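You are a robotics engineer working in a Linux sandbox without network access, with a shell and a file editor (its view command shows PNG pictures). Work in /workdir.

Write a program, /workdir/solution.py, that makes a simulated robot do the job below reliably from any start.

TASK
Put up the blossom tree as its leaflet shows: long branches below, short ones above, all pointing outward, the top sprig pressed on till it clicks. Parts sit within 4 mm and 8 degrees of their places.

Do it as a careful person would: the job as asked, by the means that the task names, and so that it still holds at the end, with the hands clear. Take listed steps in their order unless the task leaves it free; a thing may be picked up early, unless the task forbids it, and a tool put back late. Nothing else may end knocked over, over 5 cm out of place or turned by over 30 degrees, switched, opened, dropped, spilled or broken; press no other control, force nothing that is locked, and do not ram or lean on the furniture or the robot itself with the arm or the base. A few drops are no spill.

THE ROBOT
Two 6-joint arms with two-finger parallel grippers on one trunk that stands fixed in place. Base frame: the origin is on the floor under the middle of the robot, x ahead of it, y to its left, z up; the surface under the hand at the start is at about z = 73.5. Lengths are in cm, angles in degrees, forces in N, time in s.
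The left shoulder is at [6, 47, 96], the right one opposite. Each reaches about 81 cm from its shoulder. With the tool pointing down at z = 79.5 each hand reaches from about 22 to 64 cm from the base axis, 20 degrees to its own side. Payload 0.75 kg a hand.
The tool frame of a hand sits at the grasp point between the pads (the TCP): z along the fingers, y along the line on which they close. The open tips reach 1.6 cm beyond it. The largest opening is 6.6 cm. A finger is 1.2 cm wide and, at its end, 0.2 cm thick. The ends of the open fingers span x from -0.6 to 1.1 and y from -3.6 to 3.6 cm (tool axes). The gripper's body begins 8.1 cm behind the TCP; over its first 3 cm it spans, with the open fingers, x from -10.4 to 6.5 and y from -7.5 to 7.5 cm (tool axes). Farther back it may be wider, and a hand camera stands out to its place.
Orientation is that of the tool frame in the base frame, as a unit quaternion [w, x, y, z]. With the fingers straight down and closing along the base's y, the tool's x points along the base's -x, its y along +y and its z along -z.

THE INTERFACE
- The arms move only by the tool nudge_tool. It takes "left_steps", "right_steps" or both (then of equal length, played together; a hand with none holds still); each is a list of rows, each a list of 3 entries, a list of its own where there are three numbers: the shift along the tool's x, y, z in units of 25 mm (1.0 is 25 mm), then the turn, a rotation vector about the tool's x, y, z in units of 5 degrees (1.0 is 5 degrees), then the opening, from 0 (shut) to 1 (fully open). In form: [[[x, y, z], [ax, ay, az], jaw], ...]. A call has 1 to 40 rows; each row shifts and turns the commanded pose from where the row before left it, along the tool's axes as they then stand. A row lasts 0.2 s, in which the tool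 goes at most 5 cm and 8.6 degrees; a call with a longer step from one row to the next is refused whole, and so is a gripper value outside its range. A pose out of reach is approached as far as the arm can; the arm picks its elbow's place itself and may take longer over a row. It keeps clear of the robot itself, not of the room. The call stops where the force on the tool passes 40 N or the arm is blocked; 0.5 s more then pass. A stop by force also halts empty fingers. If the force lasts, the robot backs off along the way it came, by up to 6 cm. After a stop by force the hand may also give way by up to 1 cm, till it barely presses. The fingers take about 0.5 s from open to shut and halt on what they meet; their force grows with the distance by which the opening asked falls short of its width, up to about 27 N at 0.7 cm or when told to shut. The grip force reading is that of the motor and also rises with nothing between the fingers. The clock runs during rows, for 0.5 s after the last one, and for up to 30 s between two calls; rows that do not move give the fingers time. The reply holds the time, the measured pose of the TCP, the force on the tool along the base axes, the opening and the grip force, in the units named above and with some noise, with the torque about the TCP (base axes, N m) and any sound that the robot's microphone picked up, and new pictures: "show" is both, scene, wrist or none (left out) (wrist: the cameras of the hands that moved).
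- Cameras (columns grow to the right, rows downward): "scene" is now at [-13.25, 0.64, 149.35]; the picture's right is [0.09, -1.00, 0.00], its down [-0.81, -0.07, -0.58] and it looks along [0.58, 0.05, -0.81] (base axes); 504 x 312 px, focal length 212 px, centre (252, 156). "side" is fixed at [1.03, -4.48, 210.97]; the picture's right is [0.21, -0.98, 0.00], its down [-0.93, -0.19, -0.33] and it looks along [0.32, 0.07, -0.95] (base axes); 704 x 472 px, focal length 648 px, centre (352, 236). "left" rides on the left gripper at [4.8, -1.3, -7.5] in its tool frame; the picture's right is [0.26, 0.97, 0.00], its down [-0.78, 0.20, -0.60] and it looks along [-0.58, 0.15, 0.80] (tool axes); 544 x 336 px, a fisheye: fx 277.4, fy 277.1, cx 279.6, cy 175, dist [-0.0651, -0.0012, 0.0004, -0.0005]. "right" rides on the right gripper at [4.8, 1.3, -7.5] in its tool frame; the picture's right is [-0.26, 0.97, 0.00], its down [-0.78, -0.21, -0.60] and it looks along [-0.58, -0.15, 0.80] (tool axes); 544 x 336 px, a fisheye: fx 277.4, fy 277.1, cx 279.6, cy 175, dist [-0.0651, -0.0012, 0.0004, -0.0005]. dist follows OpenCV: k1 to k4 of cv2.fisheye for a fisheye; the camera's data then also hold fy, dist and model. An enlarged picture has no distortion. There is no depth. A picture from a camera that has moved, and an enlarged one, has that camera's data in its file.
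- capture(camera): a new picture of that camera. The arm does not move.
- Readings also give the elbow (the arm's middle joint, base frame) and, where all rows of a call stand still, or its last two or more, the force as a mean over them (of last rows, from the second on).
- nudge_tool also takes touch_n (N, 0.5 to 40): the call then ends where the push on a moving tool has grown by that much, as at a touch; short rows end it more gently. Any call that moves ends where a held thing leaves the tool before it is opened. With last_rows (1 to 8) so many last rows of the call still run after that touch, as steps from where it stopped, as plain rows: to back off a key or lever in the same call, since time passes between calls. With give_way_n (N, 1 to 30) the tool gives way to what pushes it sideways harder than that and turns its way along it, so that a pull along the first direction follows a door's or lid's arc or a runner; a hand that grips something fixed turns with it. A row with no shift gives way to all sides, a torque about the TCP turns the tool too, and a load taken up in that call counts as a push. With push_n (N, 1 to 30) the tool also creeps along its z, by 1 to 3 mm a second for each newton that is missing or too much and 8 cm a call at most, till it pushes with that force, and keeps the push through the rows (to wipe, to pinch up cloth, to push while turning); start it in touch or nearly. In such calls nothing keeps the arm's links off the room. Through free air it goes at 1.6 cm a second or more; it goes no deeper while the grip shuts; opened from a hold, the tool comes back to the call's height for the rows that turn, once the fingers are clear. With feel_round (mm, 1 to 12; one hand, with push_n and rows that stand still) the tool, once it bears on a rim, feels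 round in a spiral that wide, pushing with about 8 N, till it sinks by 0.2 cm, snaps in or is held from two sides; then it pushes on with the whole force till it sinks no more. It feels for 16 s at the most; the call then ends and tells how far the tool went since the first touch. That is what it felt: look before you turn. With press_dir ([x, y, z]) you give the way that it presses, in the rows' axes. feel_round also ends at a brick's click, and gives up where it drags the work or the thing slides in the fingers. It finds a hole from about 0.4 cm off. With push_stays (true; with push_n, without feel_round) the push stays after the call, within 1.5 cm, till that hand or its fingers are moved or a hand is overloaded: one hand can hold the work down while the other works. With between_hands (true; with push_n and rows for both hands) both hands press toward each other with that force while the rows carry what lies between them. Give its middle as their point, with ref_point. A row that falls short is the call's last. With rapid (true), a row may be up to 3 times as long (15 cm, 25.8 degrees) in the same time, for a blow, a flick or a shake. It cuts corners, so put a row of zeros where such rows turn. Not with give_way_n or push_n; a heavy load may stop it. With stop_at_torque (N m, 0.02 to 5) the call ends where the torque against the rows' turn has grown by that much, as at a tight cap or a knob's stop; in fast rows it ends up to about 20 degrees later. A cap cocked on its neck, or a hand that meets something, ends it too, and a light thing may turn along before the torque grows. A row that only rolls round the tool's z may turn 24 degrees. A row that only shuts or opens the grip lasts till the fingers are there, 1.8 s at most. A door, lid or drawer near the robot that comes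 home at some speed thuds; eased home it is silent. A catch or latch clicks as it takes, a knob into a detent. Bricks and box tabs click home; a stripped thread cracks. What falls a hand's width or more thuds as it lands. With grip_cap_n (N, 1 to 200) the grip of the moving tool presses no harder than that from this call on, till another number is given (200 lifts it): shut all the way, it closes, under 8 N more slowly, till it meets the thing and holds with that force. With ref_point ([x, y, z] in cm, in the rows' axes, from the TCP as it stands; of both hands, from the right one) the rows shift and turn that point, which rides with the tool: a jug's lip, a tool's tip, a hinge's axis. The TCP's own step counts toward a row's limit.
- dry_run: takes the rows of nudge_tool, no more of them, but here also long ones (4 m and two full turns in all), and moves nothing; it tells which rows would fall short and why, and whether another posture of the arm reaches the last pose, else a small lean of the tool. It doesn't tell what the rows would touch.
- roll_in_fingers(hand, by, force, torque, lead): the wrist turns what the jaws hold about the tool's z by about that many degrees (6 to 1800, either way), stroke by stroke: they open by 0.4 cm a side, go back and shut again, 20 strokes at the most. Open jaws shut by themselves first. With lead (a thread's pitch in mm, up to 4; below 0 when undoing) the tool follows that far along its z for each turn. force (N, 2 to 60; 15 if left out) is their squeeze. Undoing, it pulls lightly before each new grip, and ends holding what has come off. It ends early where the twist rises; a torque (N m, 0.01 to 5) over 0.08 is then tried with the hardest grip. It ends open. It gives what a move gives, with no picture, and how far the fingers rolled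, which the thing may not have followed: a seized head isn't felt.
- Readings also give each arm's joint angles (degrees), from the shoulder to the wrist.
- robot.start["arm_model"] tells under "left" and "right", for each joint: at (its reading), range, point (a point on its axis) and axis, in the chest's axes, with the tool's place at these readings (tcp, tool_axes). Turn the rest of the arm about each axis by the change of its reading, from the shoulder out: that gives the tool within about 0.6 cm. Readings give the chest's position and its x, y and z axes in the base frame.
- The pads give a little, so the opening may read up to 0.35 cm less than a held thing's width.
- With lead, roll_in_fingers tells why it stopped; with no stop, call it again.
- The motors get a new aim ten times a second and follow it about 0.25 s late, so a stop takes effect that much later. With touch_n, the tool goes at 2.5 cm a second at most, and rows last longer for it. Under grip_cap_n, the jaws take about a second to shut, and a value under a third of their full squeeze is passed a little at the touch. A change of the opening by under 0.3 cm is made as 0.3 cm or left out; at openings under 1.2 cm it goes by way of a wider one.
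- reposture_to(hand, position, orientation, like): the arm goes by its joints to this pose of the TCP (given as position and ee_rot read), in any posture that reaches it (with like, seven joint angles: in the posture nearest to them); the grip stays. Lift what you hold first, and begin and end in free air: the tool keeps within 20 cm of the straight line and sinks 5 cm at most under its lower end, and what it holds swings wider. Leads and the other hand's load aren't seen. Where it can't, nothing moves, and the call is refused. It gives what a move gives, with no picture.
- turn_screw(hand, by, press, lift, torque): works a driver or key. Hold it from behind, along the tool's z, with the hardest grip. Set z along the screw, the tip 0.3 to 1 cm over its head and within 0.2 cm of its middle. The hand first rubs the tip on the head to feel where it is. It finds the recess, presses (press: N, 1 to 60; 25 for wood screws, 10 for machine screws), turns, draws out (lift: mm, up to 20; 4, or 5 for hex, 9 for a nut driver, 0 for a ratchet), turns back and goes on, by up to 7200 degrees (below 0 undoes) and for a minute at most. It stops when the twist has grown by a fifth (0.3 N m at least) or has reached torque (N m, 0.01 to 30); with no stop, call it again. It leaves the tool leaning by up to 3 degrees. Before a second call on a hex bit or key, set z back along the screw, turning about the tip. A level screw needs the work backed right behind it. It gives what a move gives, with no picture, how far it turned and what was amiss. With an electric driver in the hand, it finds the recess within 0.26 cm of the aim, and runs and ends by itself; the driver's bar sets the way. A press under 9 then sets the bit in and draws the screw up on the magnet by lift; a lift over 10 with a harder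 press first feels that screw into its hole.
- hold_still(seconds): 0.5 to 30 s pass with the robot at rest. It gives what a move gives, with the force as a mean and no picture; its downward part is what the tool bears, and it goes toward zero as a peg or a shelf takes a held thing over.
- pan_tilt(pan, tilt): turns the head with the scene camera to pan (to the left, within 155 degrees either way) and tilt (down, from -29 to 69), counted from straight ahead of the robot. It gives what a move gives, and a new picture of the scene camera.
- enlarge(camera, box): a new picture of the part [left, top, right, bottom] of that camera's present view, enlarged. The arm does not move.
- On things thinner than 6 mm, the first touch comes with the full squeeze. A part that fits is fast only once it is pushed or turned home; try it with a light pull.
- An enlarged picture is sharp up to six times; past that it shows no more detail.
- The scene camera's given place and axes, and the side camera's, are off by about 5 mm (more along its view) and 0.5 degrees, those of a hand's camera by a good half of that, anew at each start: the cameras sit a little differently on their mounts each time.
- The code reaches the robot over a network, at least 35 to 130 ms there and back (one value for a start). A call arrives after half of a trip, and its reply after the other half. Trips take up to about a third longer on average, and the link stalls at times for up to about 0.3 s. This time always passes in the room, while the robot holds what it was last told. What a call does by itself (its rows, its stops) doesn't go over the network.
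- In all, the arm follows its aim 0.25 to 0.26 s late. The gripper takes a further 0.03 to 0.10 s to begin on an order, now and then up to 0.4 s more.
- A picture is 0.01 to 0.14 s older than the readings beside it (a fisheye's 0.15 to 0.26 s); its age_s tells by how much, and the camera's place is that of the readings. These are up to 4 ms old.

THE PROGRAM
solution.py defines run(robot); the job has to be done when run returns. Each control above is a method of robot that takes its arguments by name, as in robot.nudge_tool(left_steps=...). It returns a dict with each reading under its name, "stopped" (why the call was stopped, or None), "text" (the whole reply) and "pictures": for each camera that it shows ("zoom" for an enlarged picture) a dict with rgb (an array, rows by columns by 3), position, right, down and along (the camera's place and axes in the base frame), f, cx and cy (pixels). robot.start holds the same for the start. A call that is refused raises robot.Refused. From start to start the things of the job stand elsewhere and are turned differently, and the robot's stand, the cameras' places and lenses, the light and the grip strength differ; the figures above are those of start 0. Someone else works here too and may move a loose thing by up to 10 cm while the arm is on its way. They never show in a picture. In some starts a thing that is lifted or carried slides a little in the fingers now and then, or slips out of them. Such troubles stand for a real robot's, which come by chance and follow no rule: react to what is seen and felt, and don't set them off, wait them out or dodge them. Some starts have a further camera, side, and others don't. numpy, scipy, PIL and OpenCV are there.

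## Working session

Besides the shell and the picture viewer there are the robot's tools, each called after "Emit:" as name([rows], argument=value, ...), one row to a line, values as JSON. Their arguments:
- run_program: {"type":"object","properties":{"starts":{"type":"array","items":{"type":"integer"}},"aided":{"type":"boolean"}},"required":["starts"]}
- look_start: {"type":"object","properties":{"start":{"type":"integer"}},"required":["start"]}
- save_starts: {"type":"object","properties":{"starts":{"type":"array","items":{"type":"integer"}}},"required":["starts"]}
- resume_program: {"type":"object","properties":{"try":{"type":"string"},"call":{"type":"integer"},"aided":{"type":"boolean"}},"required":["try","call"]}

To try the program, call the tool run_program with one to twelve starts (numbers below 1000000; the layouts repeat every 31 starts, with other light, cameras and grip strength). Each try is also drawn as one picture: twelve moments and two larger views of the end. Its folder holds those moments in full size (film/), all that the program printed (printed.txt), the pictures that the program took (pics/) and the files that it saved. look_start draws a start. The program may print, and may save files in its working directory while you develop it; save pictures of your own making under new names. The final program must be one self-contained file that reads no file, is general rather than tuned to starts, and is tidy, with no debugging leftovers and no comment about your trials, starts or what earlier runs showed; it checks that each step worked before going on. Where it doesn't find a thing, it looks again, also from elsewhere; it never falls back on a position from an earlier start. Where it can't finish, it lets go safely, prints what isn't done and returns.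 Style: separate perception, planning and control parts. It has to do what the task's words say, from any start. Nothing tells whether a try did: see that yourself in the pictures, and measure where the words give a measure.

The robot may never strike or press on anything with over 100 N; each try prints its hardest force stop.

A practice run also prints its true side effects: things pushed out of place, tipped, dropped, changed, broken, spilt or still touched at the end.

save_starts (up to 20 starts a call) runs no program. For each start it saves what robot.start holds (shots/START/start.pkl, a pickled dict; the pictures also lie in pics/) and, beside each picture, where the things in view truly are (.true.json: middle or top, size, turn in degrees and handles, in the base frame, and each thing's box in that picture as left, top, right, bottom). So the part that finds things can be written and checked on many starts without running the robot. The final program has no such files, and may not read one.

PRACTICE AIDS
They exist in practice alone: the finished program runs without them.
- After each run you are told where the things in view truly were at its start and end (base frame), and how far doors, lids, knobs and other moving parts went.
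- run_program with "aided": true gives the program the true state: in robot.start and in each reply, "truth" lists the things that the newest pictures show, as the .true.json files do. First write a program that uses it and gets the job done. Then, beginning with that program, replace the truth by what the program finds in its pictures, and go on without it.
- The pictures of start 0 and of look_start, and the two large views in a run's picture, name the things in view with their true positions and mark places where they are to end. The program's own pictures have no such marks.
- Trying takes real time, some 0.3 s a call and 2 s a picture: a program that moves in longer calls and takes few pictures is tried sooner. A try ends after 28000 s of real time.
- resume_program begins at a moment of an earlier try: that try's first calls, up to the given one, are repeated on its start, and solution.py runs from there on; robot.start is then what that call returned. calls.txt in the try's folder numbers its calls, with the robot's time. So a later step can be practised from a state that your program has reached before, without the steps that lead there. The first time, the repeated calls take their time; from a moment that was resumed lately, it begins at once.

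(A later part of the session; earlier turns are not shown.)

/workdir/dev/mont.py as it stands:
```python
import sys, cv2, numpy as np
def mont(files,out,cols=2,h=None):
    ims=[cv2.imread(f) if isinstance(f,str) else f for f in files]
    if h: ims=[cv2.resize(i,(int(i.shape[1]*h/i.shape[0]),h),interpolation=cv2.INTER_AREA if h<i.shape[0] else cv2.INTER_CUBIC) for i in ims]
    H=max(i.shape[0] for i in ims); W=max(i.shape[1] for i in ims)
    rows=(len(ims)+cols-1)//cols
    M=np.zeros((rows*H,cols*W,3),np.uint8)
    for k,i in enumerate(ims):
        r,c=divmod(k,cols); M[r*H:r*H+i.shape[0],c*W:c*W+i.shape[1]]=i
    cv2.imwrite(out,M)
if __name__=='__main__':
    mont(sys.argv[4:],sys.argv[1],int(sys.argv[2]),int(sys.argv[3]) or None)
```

View /tmp/a.png

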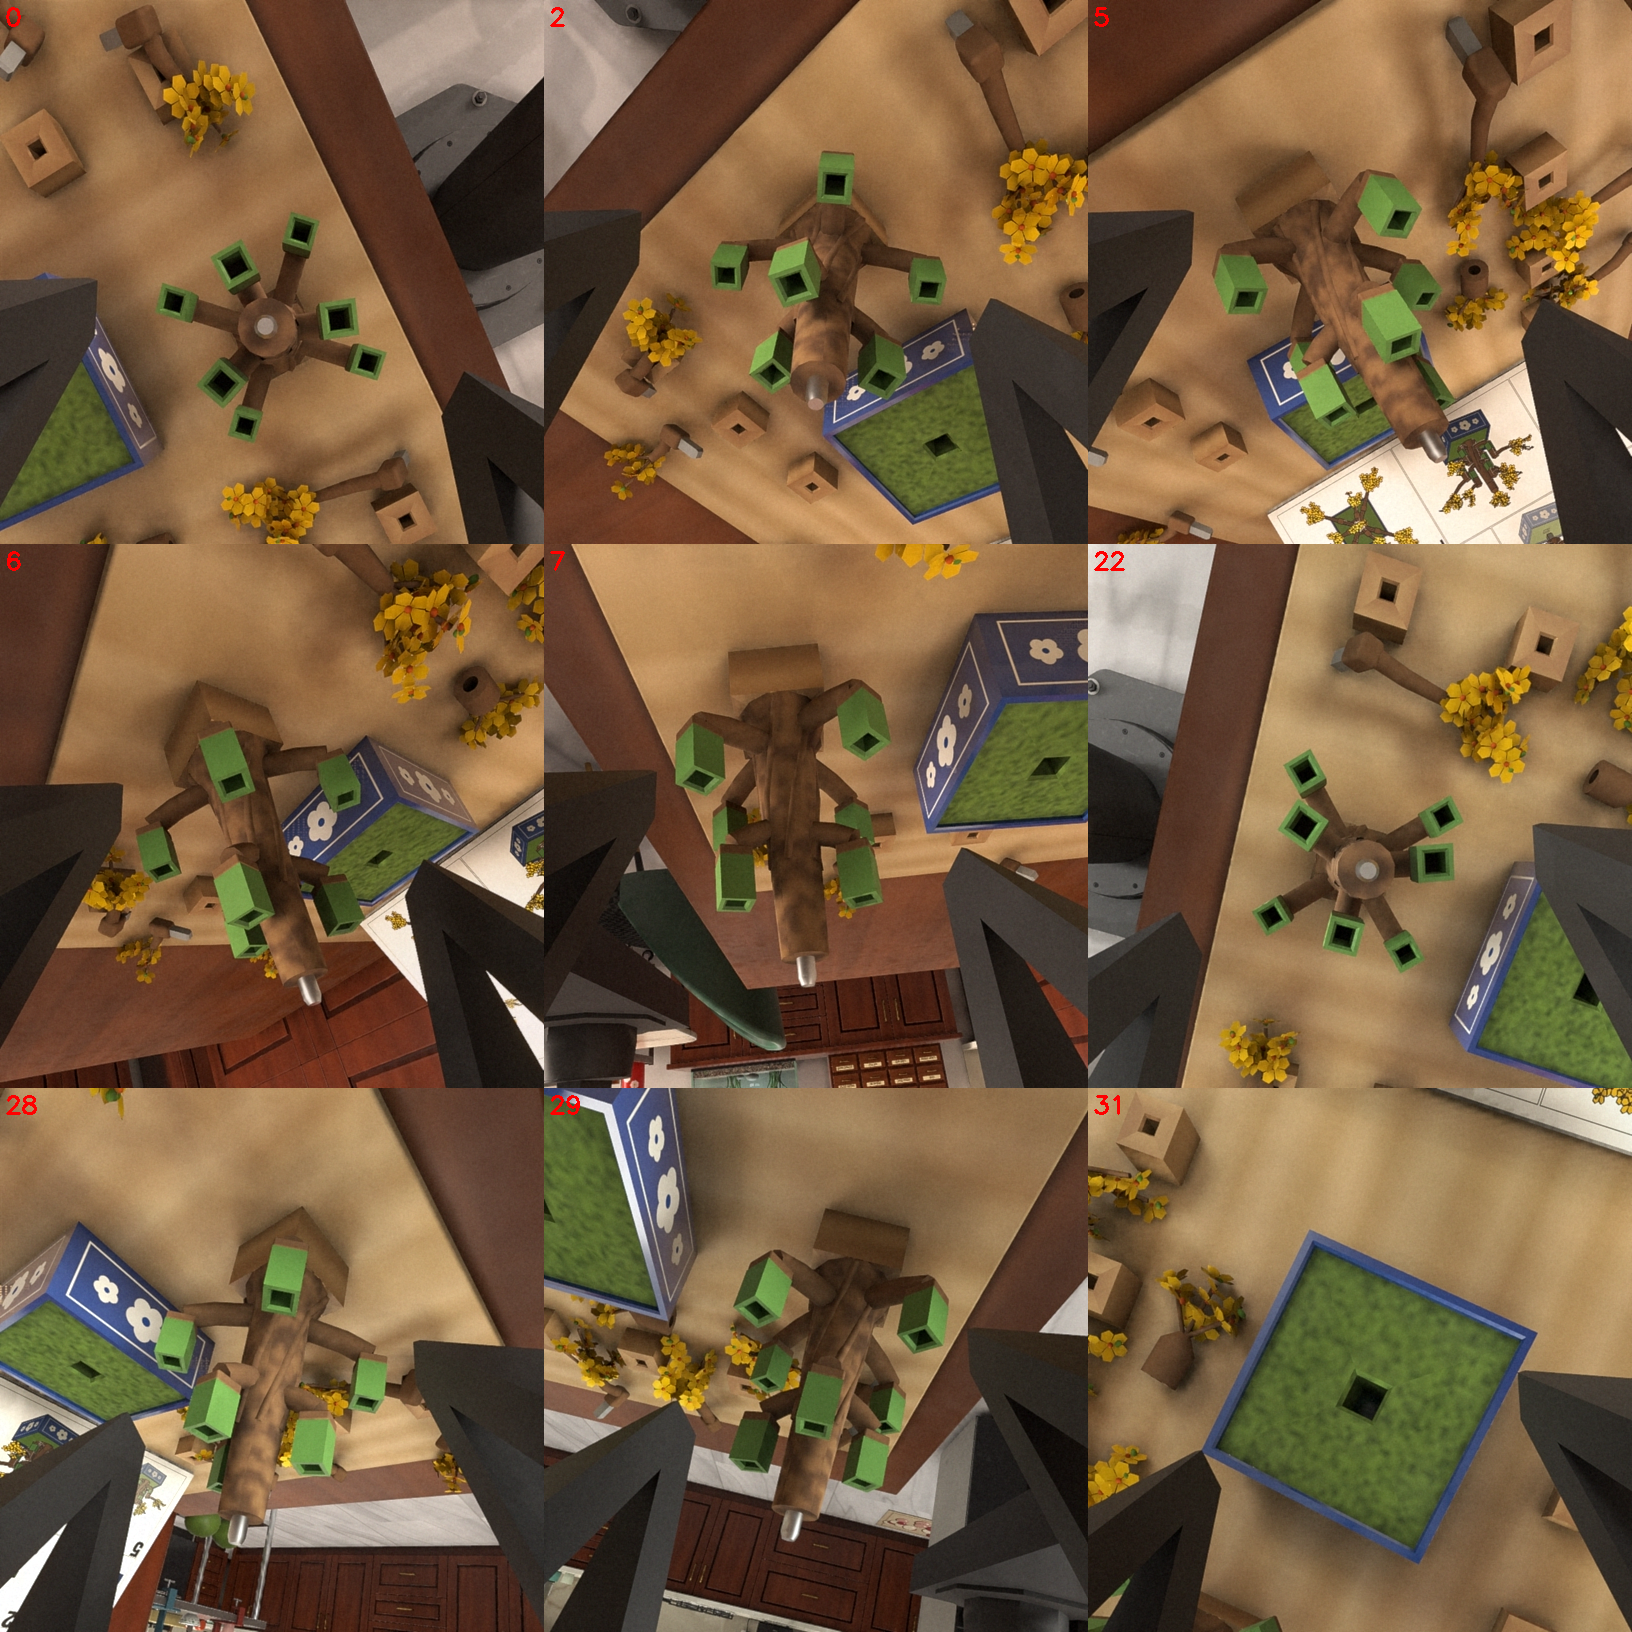

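View /tmp/b.png

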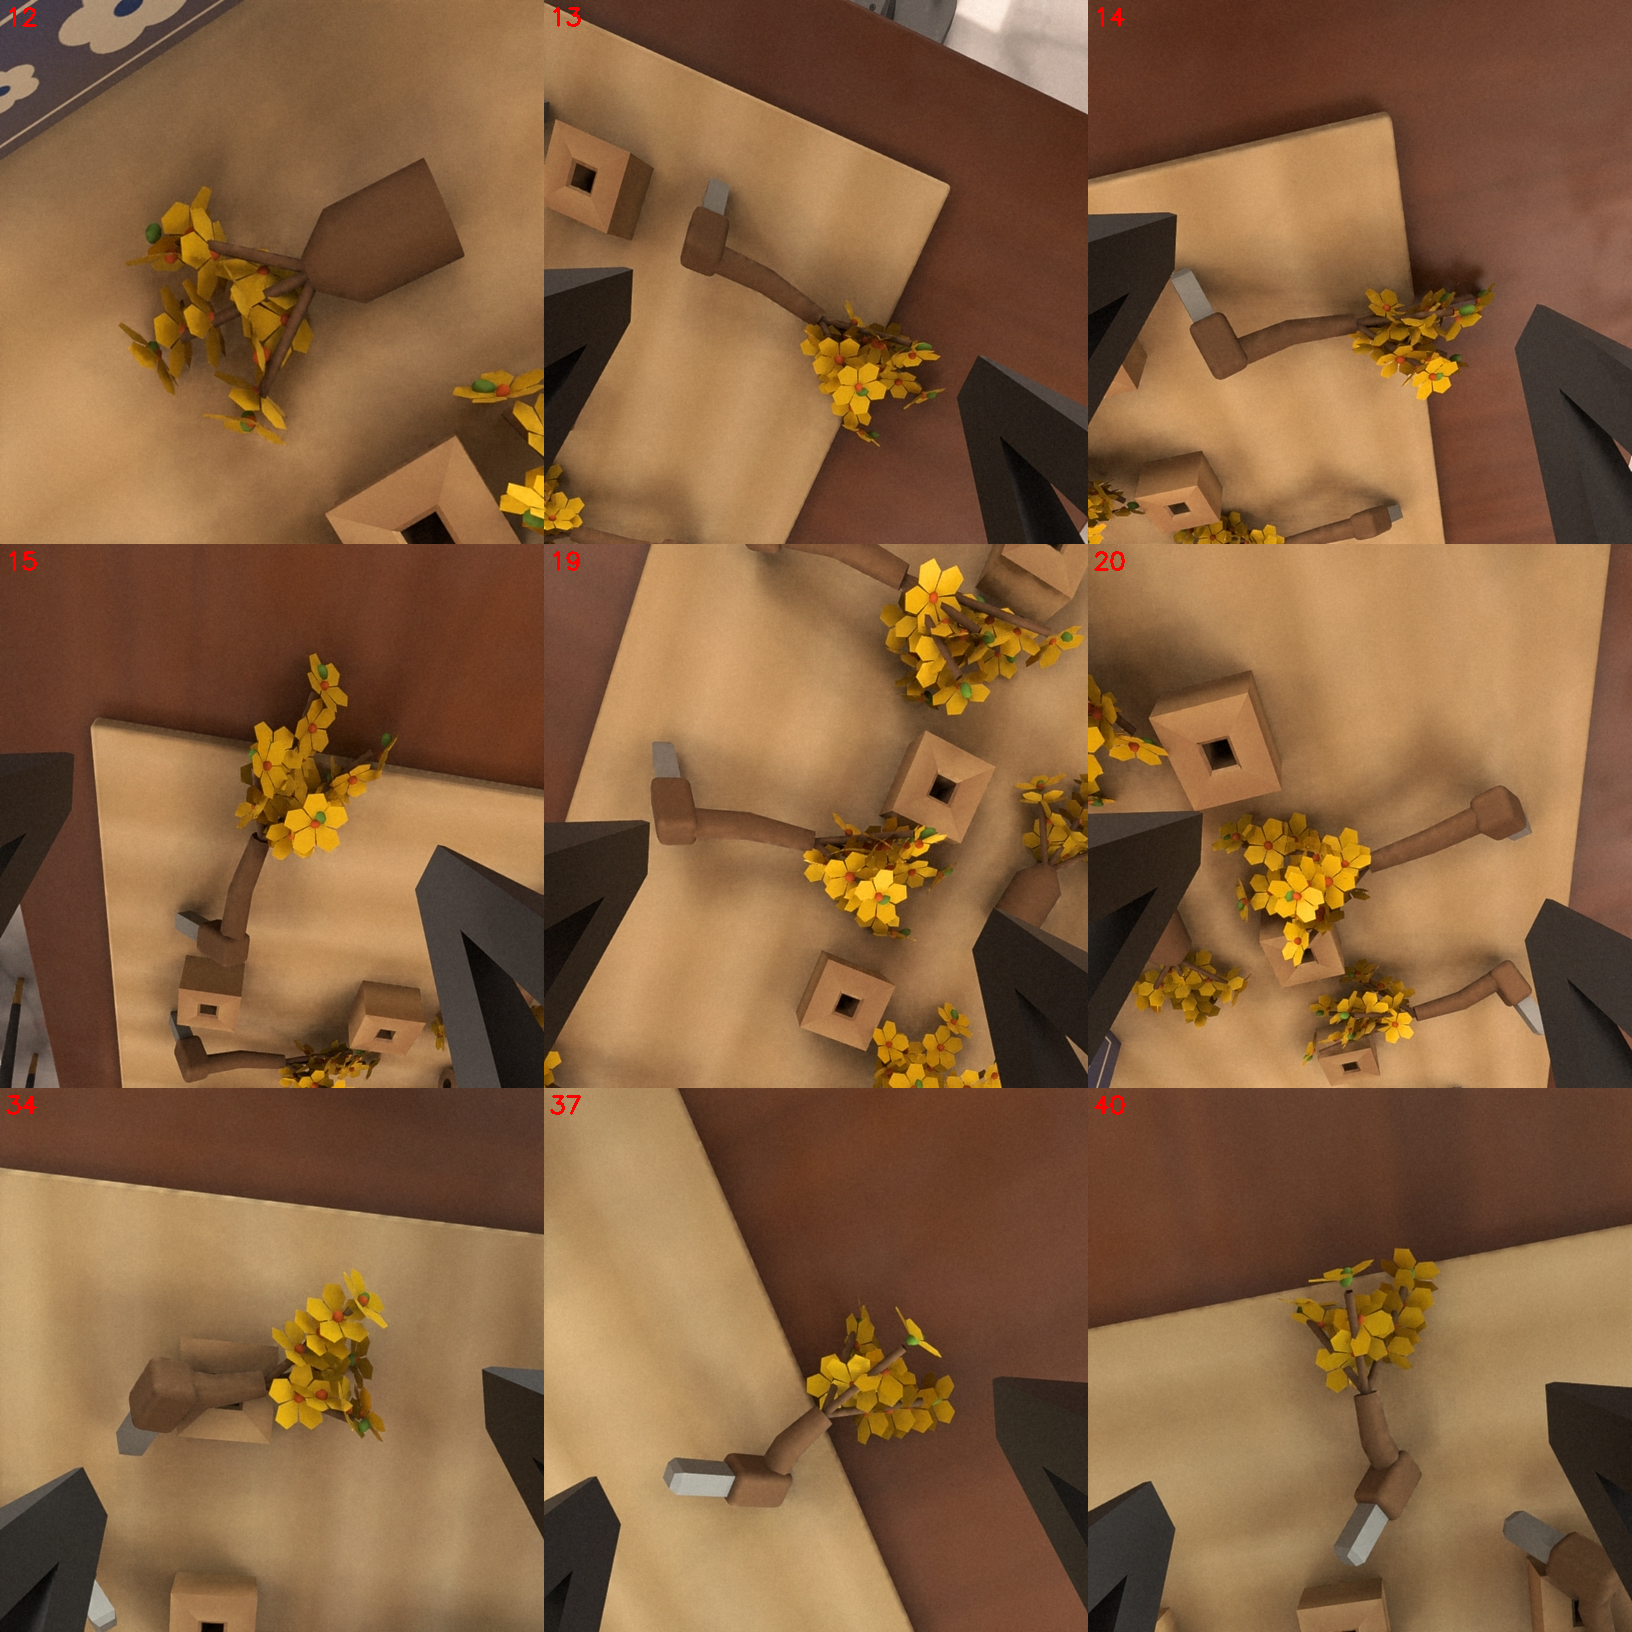

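```bash
cd /workdir; mkdir -p src; cat > src/a_math.py <<'E'
import numpy as np
import cv2
from scipy import ndimage
from scipy.spatial.transform import Rotation

UP = np.array([0.0, 0.0, 1.0])


def unit(v):
    v = np.asarray(v, float)
    return v / np.maximum(np.linalg.norm(v, axis=-1, keepdims=True), 1e-12)


def norm(v):
    return float(np.linalg.norm(v))


def pose(R=None, p=None):
    T = np.eye(4)
    if R is not None:
        T[:3, :3] = R
    if p is not None:
        T[:3, 3] = p
    return T


def shift(x=0.0, y=0.0, z=0.0):
    return pose(p=[x, y, z])


def rot(v):
    return Rotation.from_rotvec(v).as_matrix()


def rotvec(R):
    return Rotation.from_matrix(R).as_rotvec()


def spin(axis, angle):
    """Rotation matrix, or a stack of them, about a coordinate axis; radians."""
    angle = np.asarray(angle, float)
    i, j = (axis + 1) % 3, (axis + 2) % 3
    R = np.zeros(angle.shape + (3, 3))
    R[..., axis, axis] = 1
    R[..., i, i] = R[..., j, j] = np.cos(angle)
    R[..., j, i] = np.sin(angle)
    R[..., i, j] = -R[..., j, i]
    return R


def turn(axis, degrees):
    return pose(spin(axis, np.radians(degrees)))


def inv(T):
    R = np.swapaxes(T[..., :3, :3], -1, -2)
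    out = np.zeros_like(T)
    out[..., :3, :3] = R
    out[..., :3, 3] = -(R @ T[..., :3, 3:])[..., 0]
    out[..., 3, 3] = 1
    return out


def apply(T, X):
    """Points X carried by the pose T, or by each of a stack of poses."""
    X = np.asarray(X, float)
    if T.ndim == 2:
        return X @ T[:3, :3].T + T[:3, 3]
    return X @ np.swapaxes(T[..., :3, :3], -1, -2) + T[..., None, :3, 3]


def frame(p, z, x_hint):
    z = unit(z)
    x = unit(np.asarray(x_hint, float) - z * np.dot(x_hint, z))
    return pose(np.c_[x, np.cross(z, x), z], p)


def apart(A, B, at=(0, 0, 0)):
    """Distance (cm) at a point of the frames, and angle (degrees), between two poses."""
    return norm(apply(A, at) - apply(B, at)), np.degrees(norm(rotvec(A[:3, :3].T @ B[:3, :3])))


def blend(A, B, t):
    return pose(A[:3, :3] @ rot(t * rotvec(A[:3, :3].T @ B[:3, :3])), A[:3, 3] + t * (B[:3, 3] - A[:3, 3]))


def moved(T, step, about):
    """T shifted by step[:3] and turned by the rotation vector step[3:] about a point."""
    R = rot(step[3:])
    return pose(R @ T[:3, :3], R @ (T[:3, 3] - about) + about + step[:3])


def wrap(angle):
    return (angle + np.pi) % (2 * np.pi) - np.pi


def yaw_of(T):
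    return np.degrees(np.arctan2(T[1, 0], T[0, 0]))


def tilt_of(T):
    return np.degrees(np.arccos(np.clip(T[2, 2], -1, 1)))
E
cat > dev/shape0.py <<'E'
import sys; sys.path.insert(0,'/workdir/src')
from a_math import *

def square(half, z, half_y=None, corner=0.0):
    hy = half if half_y is None else half_y
    out = []
    for k, (sx, sy) in enumerate([(1, 1), (-1, 1), (-1, -1), (1, -1)]):
        for a in (np.radians(90 * k + np.array([0, 30, 60, 90])) if corner else [0]):
            out.append([sx * (half - corner) + corner * np.cos(a), sy * (hy - corner) + corner * np.sin(a), z])
    return np.array(out)

def circle(radius, z, n=20):
    a = np.arange(n) * 2 * np.pi / n
    return np.c_[radius * np.cos(a), radius * np.sin(a), np.full(n, z)]

class Solid:
    """A convex body lofted through rings of points."""
    def __init__(self, rings, stuff, creases=True, traced=True, hollow=False):
        rings = np.array(rings, float)
        m, n = rings.shape[:2]
        self.points, self.stuff, self.traced, self.hollow = rings.reshape(-1, 3), stuff, traced, hollow
        at = lambda i, j: i * n + j % n
        faces = [[at(i, j), at(i, j + 1), at(i + 1, j + 1), at(i + 1, j)] for i in range(m - 1) for j in range(n)]
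        faces += [[at(i, j) for j in range(n)] for i in (0, m - 1)]
        middle = self.points.mean(0)
        normals, offsets, sides = [], [], {}
        for k, face in enumerate(faces):
            P = self.points[face]
            normal = unit(np.cross(P - P.mean(0), np.roll(P, -1, 0) - P.mean(0)).sum(0))
            normal *= np.sign(normal @ (P.mean(0) - middle))
            normals.append(normal)
            offsets.append(normal @ P.mean(0))
            for a, b in zip(face, face[1:] + face[:1]):
                sides.setdefault((min(a, b), max(a, b)), []).append(k)
        self.normals, self.offsets = np.array(normals), np.array(offsets)
        self.edges, self.sides = np.array(list(sides)), np.array(list(sides.values()))
        bend = (self.normals[self.sides[:, 0]] * self.normals[self.sides[:, 1]]).sum(1)
        self.sharp = (bend < 0.8) & creases
        self.middle, self.radius = middle, np.linalg.norm(self.points - middle, axis=1).max()

    def hides(self, eye, X, slack=0.02):
        ray = X - eye
        length = np.linalg.norm(ray, axis=1)
        hidden = np.zeros(len(X), bool)
        near = np.linalg.norm(np.cross(ray, self.middle - eye), axis=1) < (self.radius + 0.1) * length
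        if near.any():
            rate = ray[near] @ self.normals.T
            room = self.offsets - self.normals @ eye
            t = room / np.where(np.abs(rate) < 1e-9, 1e-9, rate)
            enter = np.where(rate < 0, t, 0).max(1)
            leave = np.where(rate >= 0, t, np.inf).min(1)
            hidden[near] = (enter < leave) & (enter < 1 - slack / length[near])
        return hidden

def outline(solids, eye, spacing):
    """dev version: returns sample index data too"""
    out=[]
    for si,s in enumerate(solids):
        if not s.traced: continue
        front = s.normals @ eye > s.offsets
        f0, f1 = front[s.sides[:, 0]], front[s.sides[:, 1]]
        if s.hollow:
            n=len(s.points)//2
            rim=(s.edges>=n).all(1); low=(s.edges<n).all(1)
            if not front[-1]: continue
            side=s.sides.min(1)
            use=rim|(low&~front[side]); sil=np.zeros(len(use),bool)
        else:
            sil=f0!=f1; use=sil|(f0&f1&s.sharp)
        for e in np.flatnonzero(use):
            a,b=s.edges[e]; L=np.linalg.norm(s.points[a]-s.points[b]); k=int(L/spacing+np.random.rand()) if L<spacing else int(L/spacing)
            for t in (np.arange(k)+.5)/max(k,1): out.append((si,a,b,t,sil[e], s.hollow and low[e]))
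    I=np.array(out,float).reshape(-1,6)
    X,D=positions(solids,I)
    hid=np.zeros(len(X),bool)
    hol=np.array([solids[int(i)].hollow for i in I[:,0]],bool)
    for si,s in enumerate(solids):
        if s.hollow:
            m=(I[:,0]==si)&(I[:,5]>0)
            if m.any():
                t=(s.offsets[-1]-X[m]@s.normals[-1])/((eye-X[m])@s.normals[-1]); Y=X[m]+(eye-X[m])*t[:,None]
                hid[m]|=((Y@s.normals[:-2].T-s.offsets[:-2])>0).any(1)
            continue
        own=(I[:,0]==si)|(hol&(I[:,0]==si+1))
        hid|=s.hides(eye,X)&~own
    return I[~hid]
def positions(solids,I):
    X=np.zeros((len(I),3));D=X.copy()
    for si in np.unique(I[:,0]).astype(int):
        m=I[:,0]==si; P=solids[si].points; A=P[I[m,1].astype(int)];B=P[I[m,2].astype(int)]
        X[m]=A+(B-A)*I[m,3:4]; D[m]=B-A
    return X,unit(D)

def pot_solids(p):
    return [Solid([square(p['pw'],0),square(p['pw'],p['ph'])],'blue'),
            Solid([square(p['hw'],p['mz']-p['hc']),square(p['hW'],p['mz'])],'dark',hollow=True),
            Solid([square(p['rw']-1e-3,p['mz']),square(p['rw'],p['ph'])],'moss',hollow=True)]
POT=dict(pw=5.85,ph=5.4,hw=.65,hW=.85,hc=.2,mz=5.25,rw=5.5)
def socket_poses(p):
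    return [turn(2,45+90*k)@shift(p['r1'],0,p['z1']) for k in range(4)]+[turn(2,a)@shift(p['r2'],0,p['z2']) for a in (0,p['a2'],-p['a2'])]
def trunk_solids(p):
    S=[]
    for T in socket_poses(p):
        S+=[Solid([apply(T,square(p['sw'],-p['sh'])),apply(T,square(p['sw'],0))],'green'),
            Solid([apply(T,square(p['iw'],-p['ic'])),apply(T,square(p['iW'],0))],'dark',hollow=True)]
    S+=[Solid([circle(p['tr0'],p['tz']-3.5),circle(p['tr'],p['tz'])],'bark'),
        Solid([circle(p['pr'],p['tz']),circle(p['pr'],p['top']-p['pc']),circle(p['pr2'],p['top'])],'grey',creases=False),
        Solid([circle(1.6,3),circle(p['tr0'],p['tz']-3.5)],'bark',traced=False)]
    return S
TRUNK=dict(r1=4.85,z1=8.2,r2=3.2,z2=11.8,a2=120,sw=.75,sh=2.1,iw=.42,iW=.58,ic=.16,tr0=1.05,tr=1.0,tz=15.5,pr=.33,pr2=.22,pc=.25,top=16.7)

class V:
    def __init__(s,p):
        s.rgb=p['rgb']; s.f=p['f']; s.c=np.array([p['cx'],p['cy']]); R=np.c_[p['right'],p['down'],p['along']]; u,_,v=np.linalg.svd(R); s.T=pose(u@v,p['position'])
        s.L=np.log(cv2.GaussianBlur(s.rgb.astype(np.float32),(0,0),0.8)+8); s.h,s.w=s.rgb.shape[:2]
        s.lin=cv2.GaussianBlur(s.rgb.astype(np.float32),(0,0),0.8)
    def px(s,X): return s.c-.5+s.f*X[...,:2]/X[...,2:]
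    def sample(s,img,uv): return cv2.remap(img,uv[...,0].astype(np.float32),uv[...,1].astype(np.float32),cv2.INTER_LINEAR,borderMode=cv2.BORDER_REPLICATE)
def find_edges(v,T,X,D,rng,thr=0.03):
    Xc=apply(T,X); uv=v.px(Xc); d=unit(v.px(apply(T,X+.01*D))-uv); n=np.c_[-d[:,1],d[:,0]]
    s=np.arange(-rng-1,rng+1.01,.5)
    P=sum(v.sample(v.lin,uv[:,None]+n[:,None]*s[None,:,None]+k*d[:,None]) for k in(-1.5,0,1.5))/3
    G=(P[:,2:]-P[:,:-2])/(np.minimum(P[:,2:],P[:,:-2]).mean(2,keepdims=True)*0+ndimage.uniform_filter1d(P.mean(2),9,axis=1).mean(1)[:,None,None]+10)
    g=np.sqrt((G.mean(2)**2)+4*((G-G.mean(2,keepdims=True))**2).sum(2)); s=s[1:-1]
    pk=(g[:,1:-1]>g[:,:-2])&(g[:,1:-1]>=g[:,2:]); sc=np.where(pk,np.minimum(g[:,1:-1],.15)*np.exp(-.5*(s[1:-1]/(rng*.7))**2),0)
    k=sc.argmax(1)+1; i=np.arange(len(k)); a,b,c=g[i,k-1],g[i,k],g[i,k+1]
    off=s[k]+.5*np.clip(.5*(a-c)/np.minimum(a-2*b+c,-1e-9),-1,1)
    ok=(sc.max(1)>0)&(b>thr)&(uv>3).all(1)&(uv[:,0]<v.w-4)&(uv[:,1]<v.h-4)
    ins=v.sample(v.lin,(uv+n*off[:,None])[None])[0]
    return uv+n*off[:,None],n,ok
def fit(v,T,solids,rngs=(10,7,5,3,2,2),spacing=.15,mask=None):
    for rng in rngs:
        I=outline(solids,inv(T)[:3,3],spacing); X,D=positions(solids,I)
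        e,n,ok=find_edges(v,T,X,D,rng)
        if mask is not None: ok&=v.sample(mask,e[None])[0]<.2
        for it in range(4):
            Xc=apply(T,X); r=((v.px(Xc)-e)*n).sum(1); c=Xc.mean(0)
            g=v.f/Xc[:,2:]*np.c_[n,-(n*Xc[:,:2]).sum(1)/Xc[:,2]]; J=np.c_[g,np.cross(Xc-c,g)]
            w=ok/(1+(r/(rng*.25))**2)**2
            st=-np.linalg.solve((J.T*w)@J+np.diag([1,1,1,100,100,100.])*rng,(J.T*w)@r); T=moved(T,st,c)
    return T,I,e,n,ok,r
def draw(v,T,solids,sc=1,im=None):
    if im is None: im=cv2.resize(v.rgb[:,:,::-1],None,fx=sc,fy=sc,interpolation=cv2.INTER_CUBIC)
    I=outline(solids,inv(T)[:3,3],.1); X,_=positions(solids,I)
    for u in (v.px(apply(T,X))+.5)*sc-.5: cv2.circle(im,(int(round(u[0])),int(round(u[1]))),0,(255,0,255),-1)
    return im
def bundle(views,Ts,make,p,free,iters=4,rng=2,masks=None,spacing=.12):
    p=dict(p)
    for it in range(iters):
        S=make(p); Sd=[make({**p,k:p[k]+1e-3}) for k in free]
        H=np.zeros((len(free),)*2);b=np.zeros(len(free));rs=[]
        for i,v in enumerate(views):
            Ts[i],I,e,n,ok,r=fit(v,Ts[i],S,(rng+1,rng),spacing,None if masks is None else masks[i]); T=Ts[i]
            X,_=positions(S,I); Xc=apply(T,X); c=Xc.mean(0); r=((v.px(Xc)-e)*n).sum(1)
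            g=v.f/Xc[:,2:]*np.c_[n,-(n*Xc[:,:2]).sum(1)/Xc[:,2]]; J=np.c_[g,np.cross(Xc-c,g)]
            K=np.array([((apply(T,positions(s,I)[0])-Xc)*g).sum(1)/1e-3 for s in Sd]).T
            w=ok/(1+(r/(rng*.4))**2)**2
            A=(J.T*w)@J+1e-3*np.eye(6);B=(J.T*w)@K
            H+=(K.T*w)@K-B.T@np.linalg.solve(A,B); b+=(K.T*w)@r-B.T@np.linalg.solve(A,(J.T*w)@r); rs.append(np.mean(ok&(np.abs(r)<.7)))
        st=-np.linalg.solve(H+np.eye(len(free))*30,b)
        for k,s in zip(free,st): p[k]+=s*1.3
    print('inliers',np.round(rs,2)); print({k:round(float(x),3) for k,x in p.items()})
    return p
def coarse(v,T,X,m,angles=(-6,-3,0,3,6),reach=70):
    """shift/rotate so that model points X fall on map m"""
    m=cv2.GaussianBlur(m.astype(np.float32),(0,0),3); best=(-1,)
    sh=np.stack(np.meshgrid(np.arange(-reach,reach+1,3.),np.arange(-reach,reach+1,3.)),-1).reshape(-1,1,2)
    c=apply(T,X).mean(0)
    for a in angles:
      for k in (.95,1,1.05):
        T1=moved(T,np.r_[c*(k-1),unit(c)*np.radians(a)],c); uv=v.px(apply(T1,X))
        sc=v.sample(m,uv[None]+sh).mean(1); i=sc.argmax()
        if sc[i]>best[0]:
            c1=apply(T1,X).mean(0); c2=np.r_[(v.px(c1)+sh[i,0]-v.c+.5)/v.f,1]; ax=np.cross(unit(c1),unit(c2))
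            best=(sc[i],pose(rot(ax))@T1)
    return best[1]
E
cat > dev/cal1.py <<'E'
from shape0 import *
import pickle
from mont import mont
A=pickle.load(open('v0.pkl','rb'))
W=pose(spin(2,np.radians(-89)),[38.6,3,74.55])
S=trunk_solids(TRUNK); vs=[];Ts=[];ids=[]
for i,a in enumerate(A):
    if a['name']!='trunk': continue
    v=V(a['zoom']); T=inv(v.T)@W
    green=np.clip((v.L[...,1]-v.L[...,0])*5,0,1)*np.clip((v.L[...,1]-v.L[...,2])*3,0,1)
    gr=np.hypot(cv2.Sobel(green,-1,1,0),cv2.Sobel(green,-1,0,1))
    I=outline(S,inv(T)[:3,3],.25); I=I[(I[:,0]<14)&(I[:,4]>0)]; X,_=positions(S,I)
    T=coarse(v,T,X,gr); T=fit(v,T,S)[0]; vs.append(v);Ts.append(T);ids.append(i)
free=[k for k in TRUNK if k not in('r1','top')]
p=bundle(vs,Ts,trunk_solids,TRUNK,free,4,6)
p=bundle(vs,Ts,trunk_solids,p,free,4,3)
p=bundle(vs,Ts,trunk_solids,p,free,4,2)
pickle.dump((ids,Ts,p),open('trunk_fit.pkl','wb'))
mont([draw(vs[k],Ts[k],trunk_solids(p)) for k in (0,5,6,7,11,16)],'/tmp/a.png',3)
E
cd dev; time python3 cal1.py
```

```text
inliers [0.42 0.3  0.3  0.21 0.19 0.2  0.3  0.19 0.3  0.36 0.3  0.22 0.32 0.23
 0.17 0.34 0.25 0.33]
{'r1': 4.85, 'z1': 8.315, 'r2': 3.175, 'z2': 11.919, 'a2': 119.656, 'sw': 0.721, 'sh': 2.132, 'iw': 0.43, 'iW': 0.583, 'ic': 0.2, 'tr0': 1.136, 'tr': 1.041, 'tz': 15.617, 'pr': 0.364, 'pr2': 0.309, 'pc': 0.205, 'top': 16.7}
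inliers [0.53 0.37 0.44 0.25 0.23 0.22 0.38 0.22 0.34 0.41 0.36 0.34 0.41 0.28
 0.22 0.39 0.29 0.34]
{'r1': 4.85, 'z1': 8.272, 'r2': 3.171, 'z2': 11.886, 'a2': 119.413, 'sw': 0.714, 'sh': 2.146, 'iw': 0.419, 'iW': 0.576, 'ic': 0.205, 'tr0': 1.14, 'tr': 1.04, 'tz': 15.59, 'pr': 0.387, 'pr2': 0.308, 'pc': 0.263, 'top': 16.7}
inliers [0.55 0.38 0.45 0.25 0.23 0.22 0.39 0.23 0.36 0.4  0.37 0.38 0.42 0.29
 0.22 0.41 0.3  0.34]
{'r1': 4.85, 'z1': 8.255, 'r2': 3.169, 'z2': 11.874, 'a2': 119.229, 'sw': 0.712, 'sh': 2.142, 'iw': 0.416, 'iW': 0.564, 'ic': 0.198, 'tr0': 1.138, 'tr': 1.039, 'tz': 15.586, 'pr': 0.391, 'pr2': 0.303, 'pc': 0.232, 'top': 16.7}
real	0m11.177s
user	0m11.183s
sys	0m0.375s
```

View /tmp/a.png

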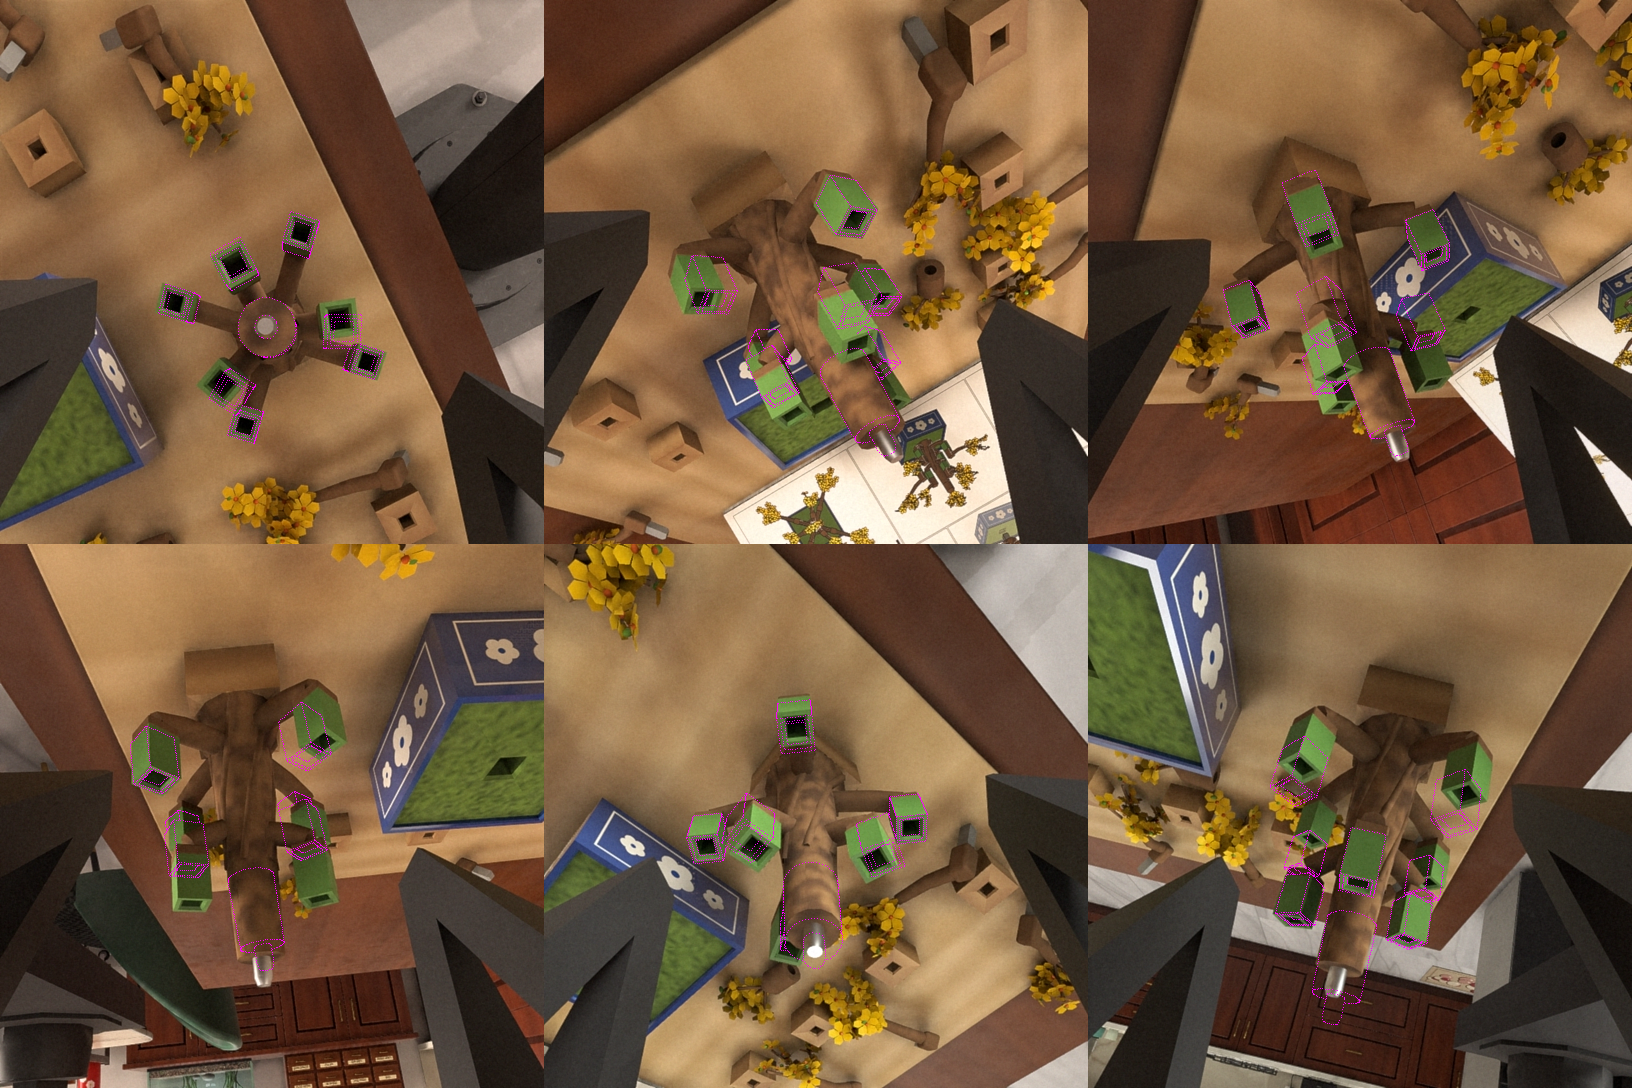

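```bash
cd /workdir/dev; cat > cal1.py <<'E'
from shape0 import *
import pickle
from scipy.optimize import least_squares
from mont import mont
A=pickle.load(open('v0.pkl','rb'))
W=pose(spin(2,np.radians(-89)),[38.6,3,74.55])
O={0:([(301,231),(176,302),(245,424),(365,361)],[(236,266),(339,319),(222,384)],[(266,325)]),
7:([(160,234),(325,197)],[(192,360),(318,353)],[(262,440)]),
5:([(313,219),(157,298),(338,297)],[(315,343),(249,412)],[(348,456)]),
6:([(233,238),(343,250),(163,325)],[(255,366),(349,383),(247,406)],[(312,458)]),
29:([(211,222),(374,250)],[(271,338),(203,373),(319,393)],[(247,448)]),
28:([(281,213),(174,270),(367,312)],[(208,341),(311,375)],[(237,454)])}
vv={i:V(A[i]['zoom']) for i in O}; K=['z1','r2','z2','a2']
def res(x):
    p={**TRUNK,**dict(zip(K,x[:4]))}; P=np.array([T[:3,3] for T in socket_poses(p)]); out=[]
    for k,(i,o) in enumerate(O.items()):
        v=vv[i]; d=x[4+6*k:10+6*k]; T=moved(inv(v.T)@W,d,np.array([0,0,8.]))
        for pts,X in zip(o,(P[:4],P[4:],np.array([[0,0,16.7]]))):
            uv=v.px(apply(T,X))
            for q in pts: out+=list(min(uv-q,key=norm))
        out+=list(d*[2,2,2,20,20,20])
    return np.array(out)
r=least_squares(res,np.r_[8.2,3.2,12.6,112,np.zeros(36)]); print(r.x[:4],np.abs(r.fun).max()); print(np.round(r.x[4:].reshape(-1,6)*[1,1,1,57,57,57],1))
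p={**TRUNK,**dict(zip(K,r.x[:4]))}
S=trunk_solids(p); vs=[];Ts=[];ids=[]
for i,a in enumerate(A):
    if a['name']!='trunk': continue
    v=V(a['zoom']); T=inv(v.T)@W
    if i in O: k=list(O).index(i); T=moved(T,r.x[4+6*k:10+6*k],np.array([0,0,8.]))
    else:
        green=np.clip((v.L[...,1]-v.L[...,0])*5,0,1)*np.clip((v.L[...,1]-v.L[...,2])*3,0,1)
        gr=np.hypot(cv2.Sobel(green,-1,1,0),cv2.Sobel(green,-1,0,1))
        I=outline(S,inv(T)[:3,3],.25); I=I[(I[:,0]<14)&(I[:,4]>0)]; X,_=positions(S,I)
        T=coarse(v,T,X,gr)
    T=fit(v,T,S)[0]; vs.append(v);Ts.append(T);ids.append(i)
free=[k for k in TRUNK if k not in('r1','top')]
p=bundle(vs,Ts,trunk_solids,p,free,4,6)
p=bundle(vs,Ts,trunk_solids,p,free,4,3)
p=bundle(vs,Ts,trunk_solids,p,free,4,2)
pickle.dump((ids,Ts,p),open('trunk_fit.pkl','wb'))
mont([draw(vs[k],Ts[k],trunk_solids(p))[100:500,100:440] for k in (0,5,6,7,11,16)],'/tmp/a.png',3)
E
time python3 cal1.py
```

```text
[  8.23131676   2.86994907  13.14679148 110.89572368] 11.638724430350294
[[-0.  -0.4  0.1 -2.9 -1.3  1.8]
 [-3.   0.2 -0.4  5.3 10.   3.1]
 [ 0.3  1.  -0.3  1.4 -2.8  4.5]
 [ 0.1  0.8 -0.3  2.8 -3.9  4.3]
 [ 0.4 -1.4 -0.5 -4.9 -1.  -1.3]
 [ 0.1 -1.3 -0.5 -4.9 -1.7  0.5]]
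inliers [0.58 0.46 0.54 0.42 0.2  0.42 0.45 0.2  0.28 0.52 0.46 0.38 0.42 0.49
 0.24 0.38 0.38 0.44]
{'r1': 4.85, 'z1': 8.262, 'r2': 2.83, 'z2': 13.166, 'a2': 109.965, 'sw': 0.709, 'sh': 2.132, 'iw': 0.416, 'iW': 0.585, 'ic': 0.172, 'tr0': 1.135, 'tr': 1.031, 'tz': 15.551, 'pr': 0.382, 'pr2': 0.275, 'pc': 0.392, 'top': 16.7}
inliers [0.68 0.53 0.58 0.48 0.3  0.45 0.48 0.24 0.36 0.6  0.55 0.51 0.54 0.53
 0.28 0.42 0.42 0.48]
{'r1': 4.85, 'z1': 8.243, 'r2': 2.821, 'z2': 13.15, 'a2': 110.045, 'sw': 0.708, 'sh': 2.12, 'iw': 0.407, 'iW': 0.562, 'ic': 0.158, 'tr0': 1.138, 'tr': 1.037, 'tz': 15.532, 'pr': 0.391, 'pr2': 0.27, 'pc': 0.325, 'top': 16.7}
inliers [0.71 0.55 0.56 0.49 0.29 0.45 0.46 0.24 0.37 0.61 0.57 0.52 0.56 0.52
 0.3  0.42 0.42 0.51]
{'r1': 4.85, 'z1': 8.244, 'r2': 2.819, 'z2': 13.153, 'a2': 110.093, 'sw': 0.707, 'sh': 2.116, 'iw': 0.405, 'iW': 0.545, 'ic': 0.146, 'tr0': 1.138, 'tr': 1.037, 'tz': 15.535, 'pr': 0.391, 'pr2': 0.274, 'pc': 0.277, 'top': 16.7}
real	0m11.498s
user	0m11.807s
sys	0m0.335s
```

View /tmp/a.png

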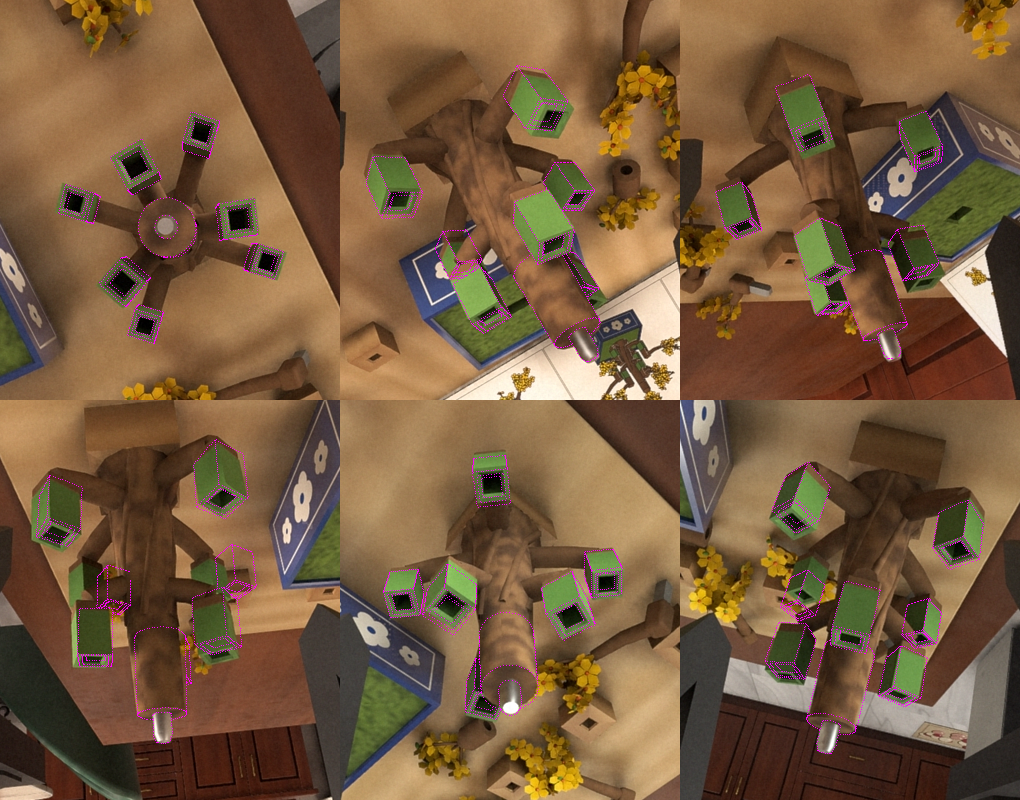

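```bash
cd /workdir/dev; python3 - <<'E'
import re
s=open('shape0.py').read()
s=s.replace("    return [turn(2,45+90*k)@shift(p['r1'],0,p['z1']) for k in range(4)]+[turn(2,a)@shift(p['r2'],0,p['z2']) for a in (0,p['a2'],-p['a2'])]","    return [turn(2,p[f'a{k}']*10)@shift(p[f'r{k}'],0,p[f'z{k}']) for k in range(7)]")
s=s.replace("TRUNK=dict(r1=4.85,z1=8.2,r2=3.2,z2=11.8,a2=120,sw=.75,sh=2.1,iw=.42,iW=.58,ic=.16,tr0=1.05,tr=1.0,tz=15.5,pr=.33,pr2=.22,pc=.25,top=16.7)",
"""TRUNK=dict(sw=.71,sh=2.1,iw=.41,iW=.55,ic=.15,tr0=1.13,tr=1.03,tz=15.5,pr=.39,pr2=.27,pc=.27,top=16.7)
for k,a in enumerate([45,135,225,315,0,110,-110]): TRUNK.update({f'a{k}':a/10,f'r{k}':4.85 if k<4 else 2.82,f'z{k}':8.2 if k<4 else 13.1})""")
open('shape0.py','w').write(s)
s=open('cal1.py').read()
s=s.replace("K=['z1','r2','z2','a2']","K=[f'z{k}' for k in range(7)]").replace("x[:4]","x[:7]").replace("4+6*k:10+6*k","7+6*k:13+6*k").replace("r.x[4:]","r.x[7:]").replace("np.r_[8.2,3.2,12.6,112,np.zeros(36)]","np.r_[[8.2]*4,[13.1]*3,np.zeros(36)]").replace("('r1','top')","('r0','a0','top')")
open('cal1.py','w').write(s)
E
python3 cal1.py
```

```text
[ 8.47629133  7.53346456  8.74040054  8.03213056 12.77952525 13.54549831
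 13.18580666] 4.323838868774089
[[ 0.  -0.4 -0.  -3.  -1.4  1.8]
 [-0.4 -0.5 -0.4  1.7 -3.3  3.8]
 [-0.5  0.1 -1.  -2.9  0.6  3.5]
 [-0.2 -0.3 -0.8 -2.4 -2.4  4.6]
 [ 0.3 -0.  -0.2  1.3 -0.4 -0. ]
 [-0.3 -0.  -0.2  1.1  0.2 -0.1]]
inliers [0.84 0.75 0.81 0.79 0.82 0.77 0.76 0.73 0.79 0.8  0.77 0.83 0.8  0.8
 0.78 0.81 0.82 0.84]
{'sw': 0.706, 'sh': 2.053, 'iw': 0.402, 'iW': 0.501, 'ic': 0.133, 'tr0': 1.137, 'tr': 1.016, 'tz': 15.534, 'pr': 0.382, 'pr2': 0.271, 'pc': 0.313, 'top': 16.7, 'a0': 4.5, 'r0': 4.85, 'z0': 8.573, 'a1': 13.491, 'r1': 4.855, 'z1': 7.802, 'a2': 22.489, 'r2': 4.847, 'z2': 8.758, 'a3': 31.498, 'r3': 4.84, 'z3': 7.981, 'a4': -0.001, 'r4': 2.811, 'z4': 12.835, 'a5': 10.996, 'r5': 2.815, 'z5': 13.612, 'a6': -11.005, 'r6': 2.814, 'z6': 13.22}
inliers [0.87 0.81 0.84 0.83 0.84 0.81 0.8  0.76 0.84 0.83 0.81 0.86 0.82 0.86
 0.8  0.83 0.84 0.87]
{'sw': 0.706, 'sh': 2.047, 'iw': 0.401, 'iW': 0.516, 'ic': 0.127, 'tr0': 1.137, 'tr': 1.014, 'tz': 15.533, 'pr': 0.385, 'pr2': 0.269, 'pc': 0.307, 'top': 16.7, 'a0': 4.5, 'r0': 4.85, 'z0': 8.568, 'a1': 13.484, 'r1': 4.855, 'z1': 7.794, 'a2': 22.48, 'r2': 4.841, 'z2': 8.751, 'a3': 31.497, 'r3': 4.836, 'z3': 7.976, 'a4': -0.002, 'r4': 2.809, 'z4': 12.828, 'a5': 10.991, 'r5': 2.814, 'z5': 13.606, 'a6': -11.014, 'r6': 2.809, 'z6': 13.213}
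inliers [0.87 0.81 0.84 0.83 0.85 0.82 0.81 0.76 0.84 0.84 0.81 0.86 0.82 0.86
 0.8  0.83 0.84 0.88]
{'sw': 0.706, 'sh': 2.045, 'iw': 0.401, 'iW': 0.52, 'ic': 0.124, 'tr0': 1.137, 'tr': 1.013, 'tz': 15.535, 'pr': 0.386, 'pr2': 0.27, 'pc': 0.301, 'top': 16.7, 'a0': 4.5, 'r0': 4.85, 'z0': 8.564, 'a1': 13.484, 'r1': 4.856, 'z1': 7.79, 'a2': 22.479, 'r2': 4.842, 'z2': 8.749, 'a3': 31.495, 'r3': 4.836, 'z3': 7.973, 'a4': -0.002, 'r4': 2.809, 'z4': 12.825, 'a5': 10.991, 'r5': 2.814, 'z5': 13.604, 'a6': -11.015, 'r6': 2.809, 'z6': 13.211}
```

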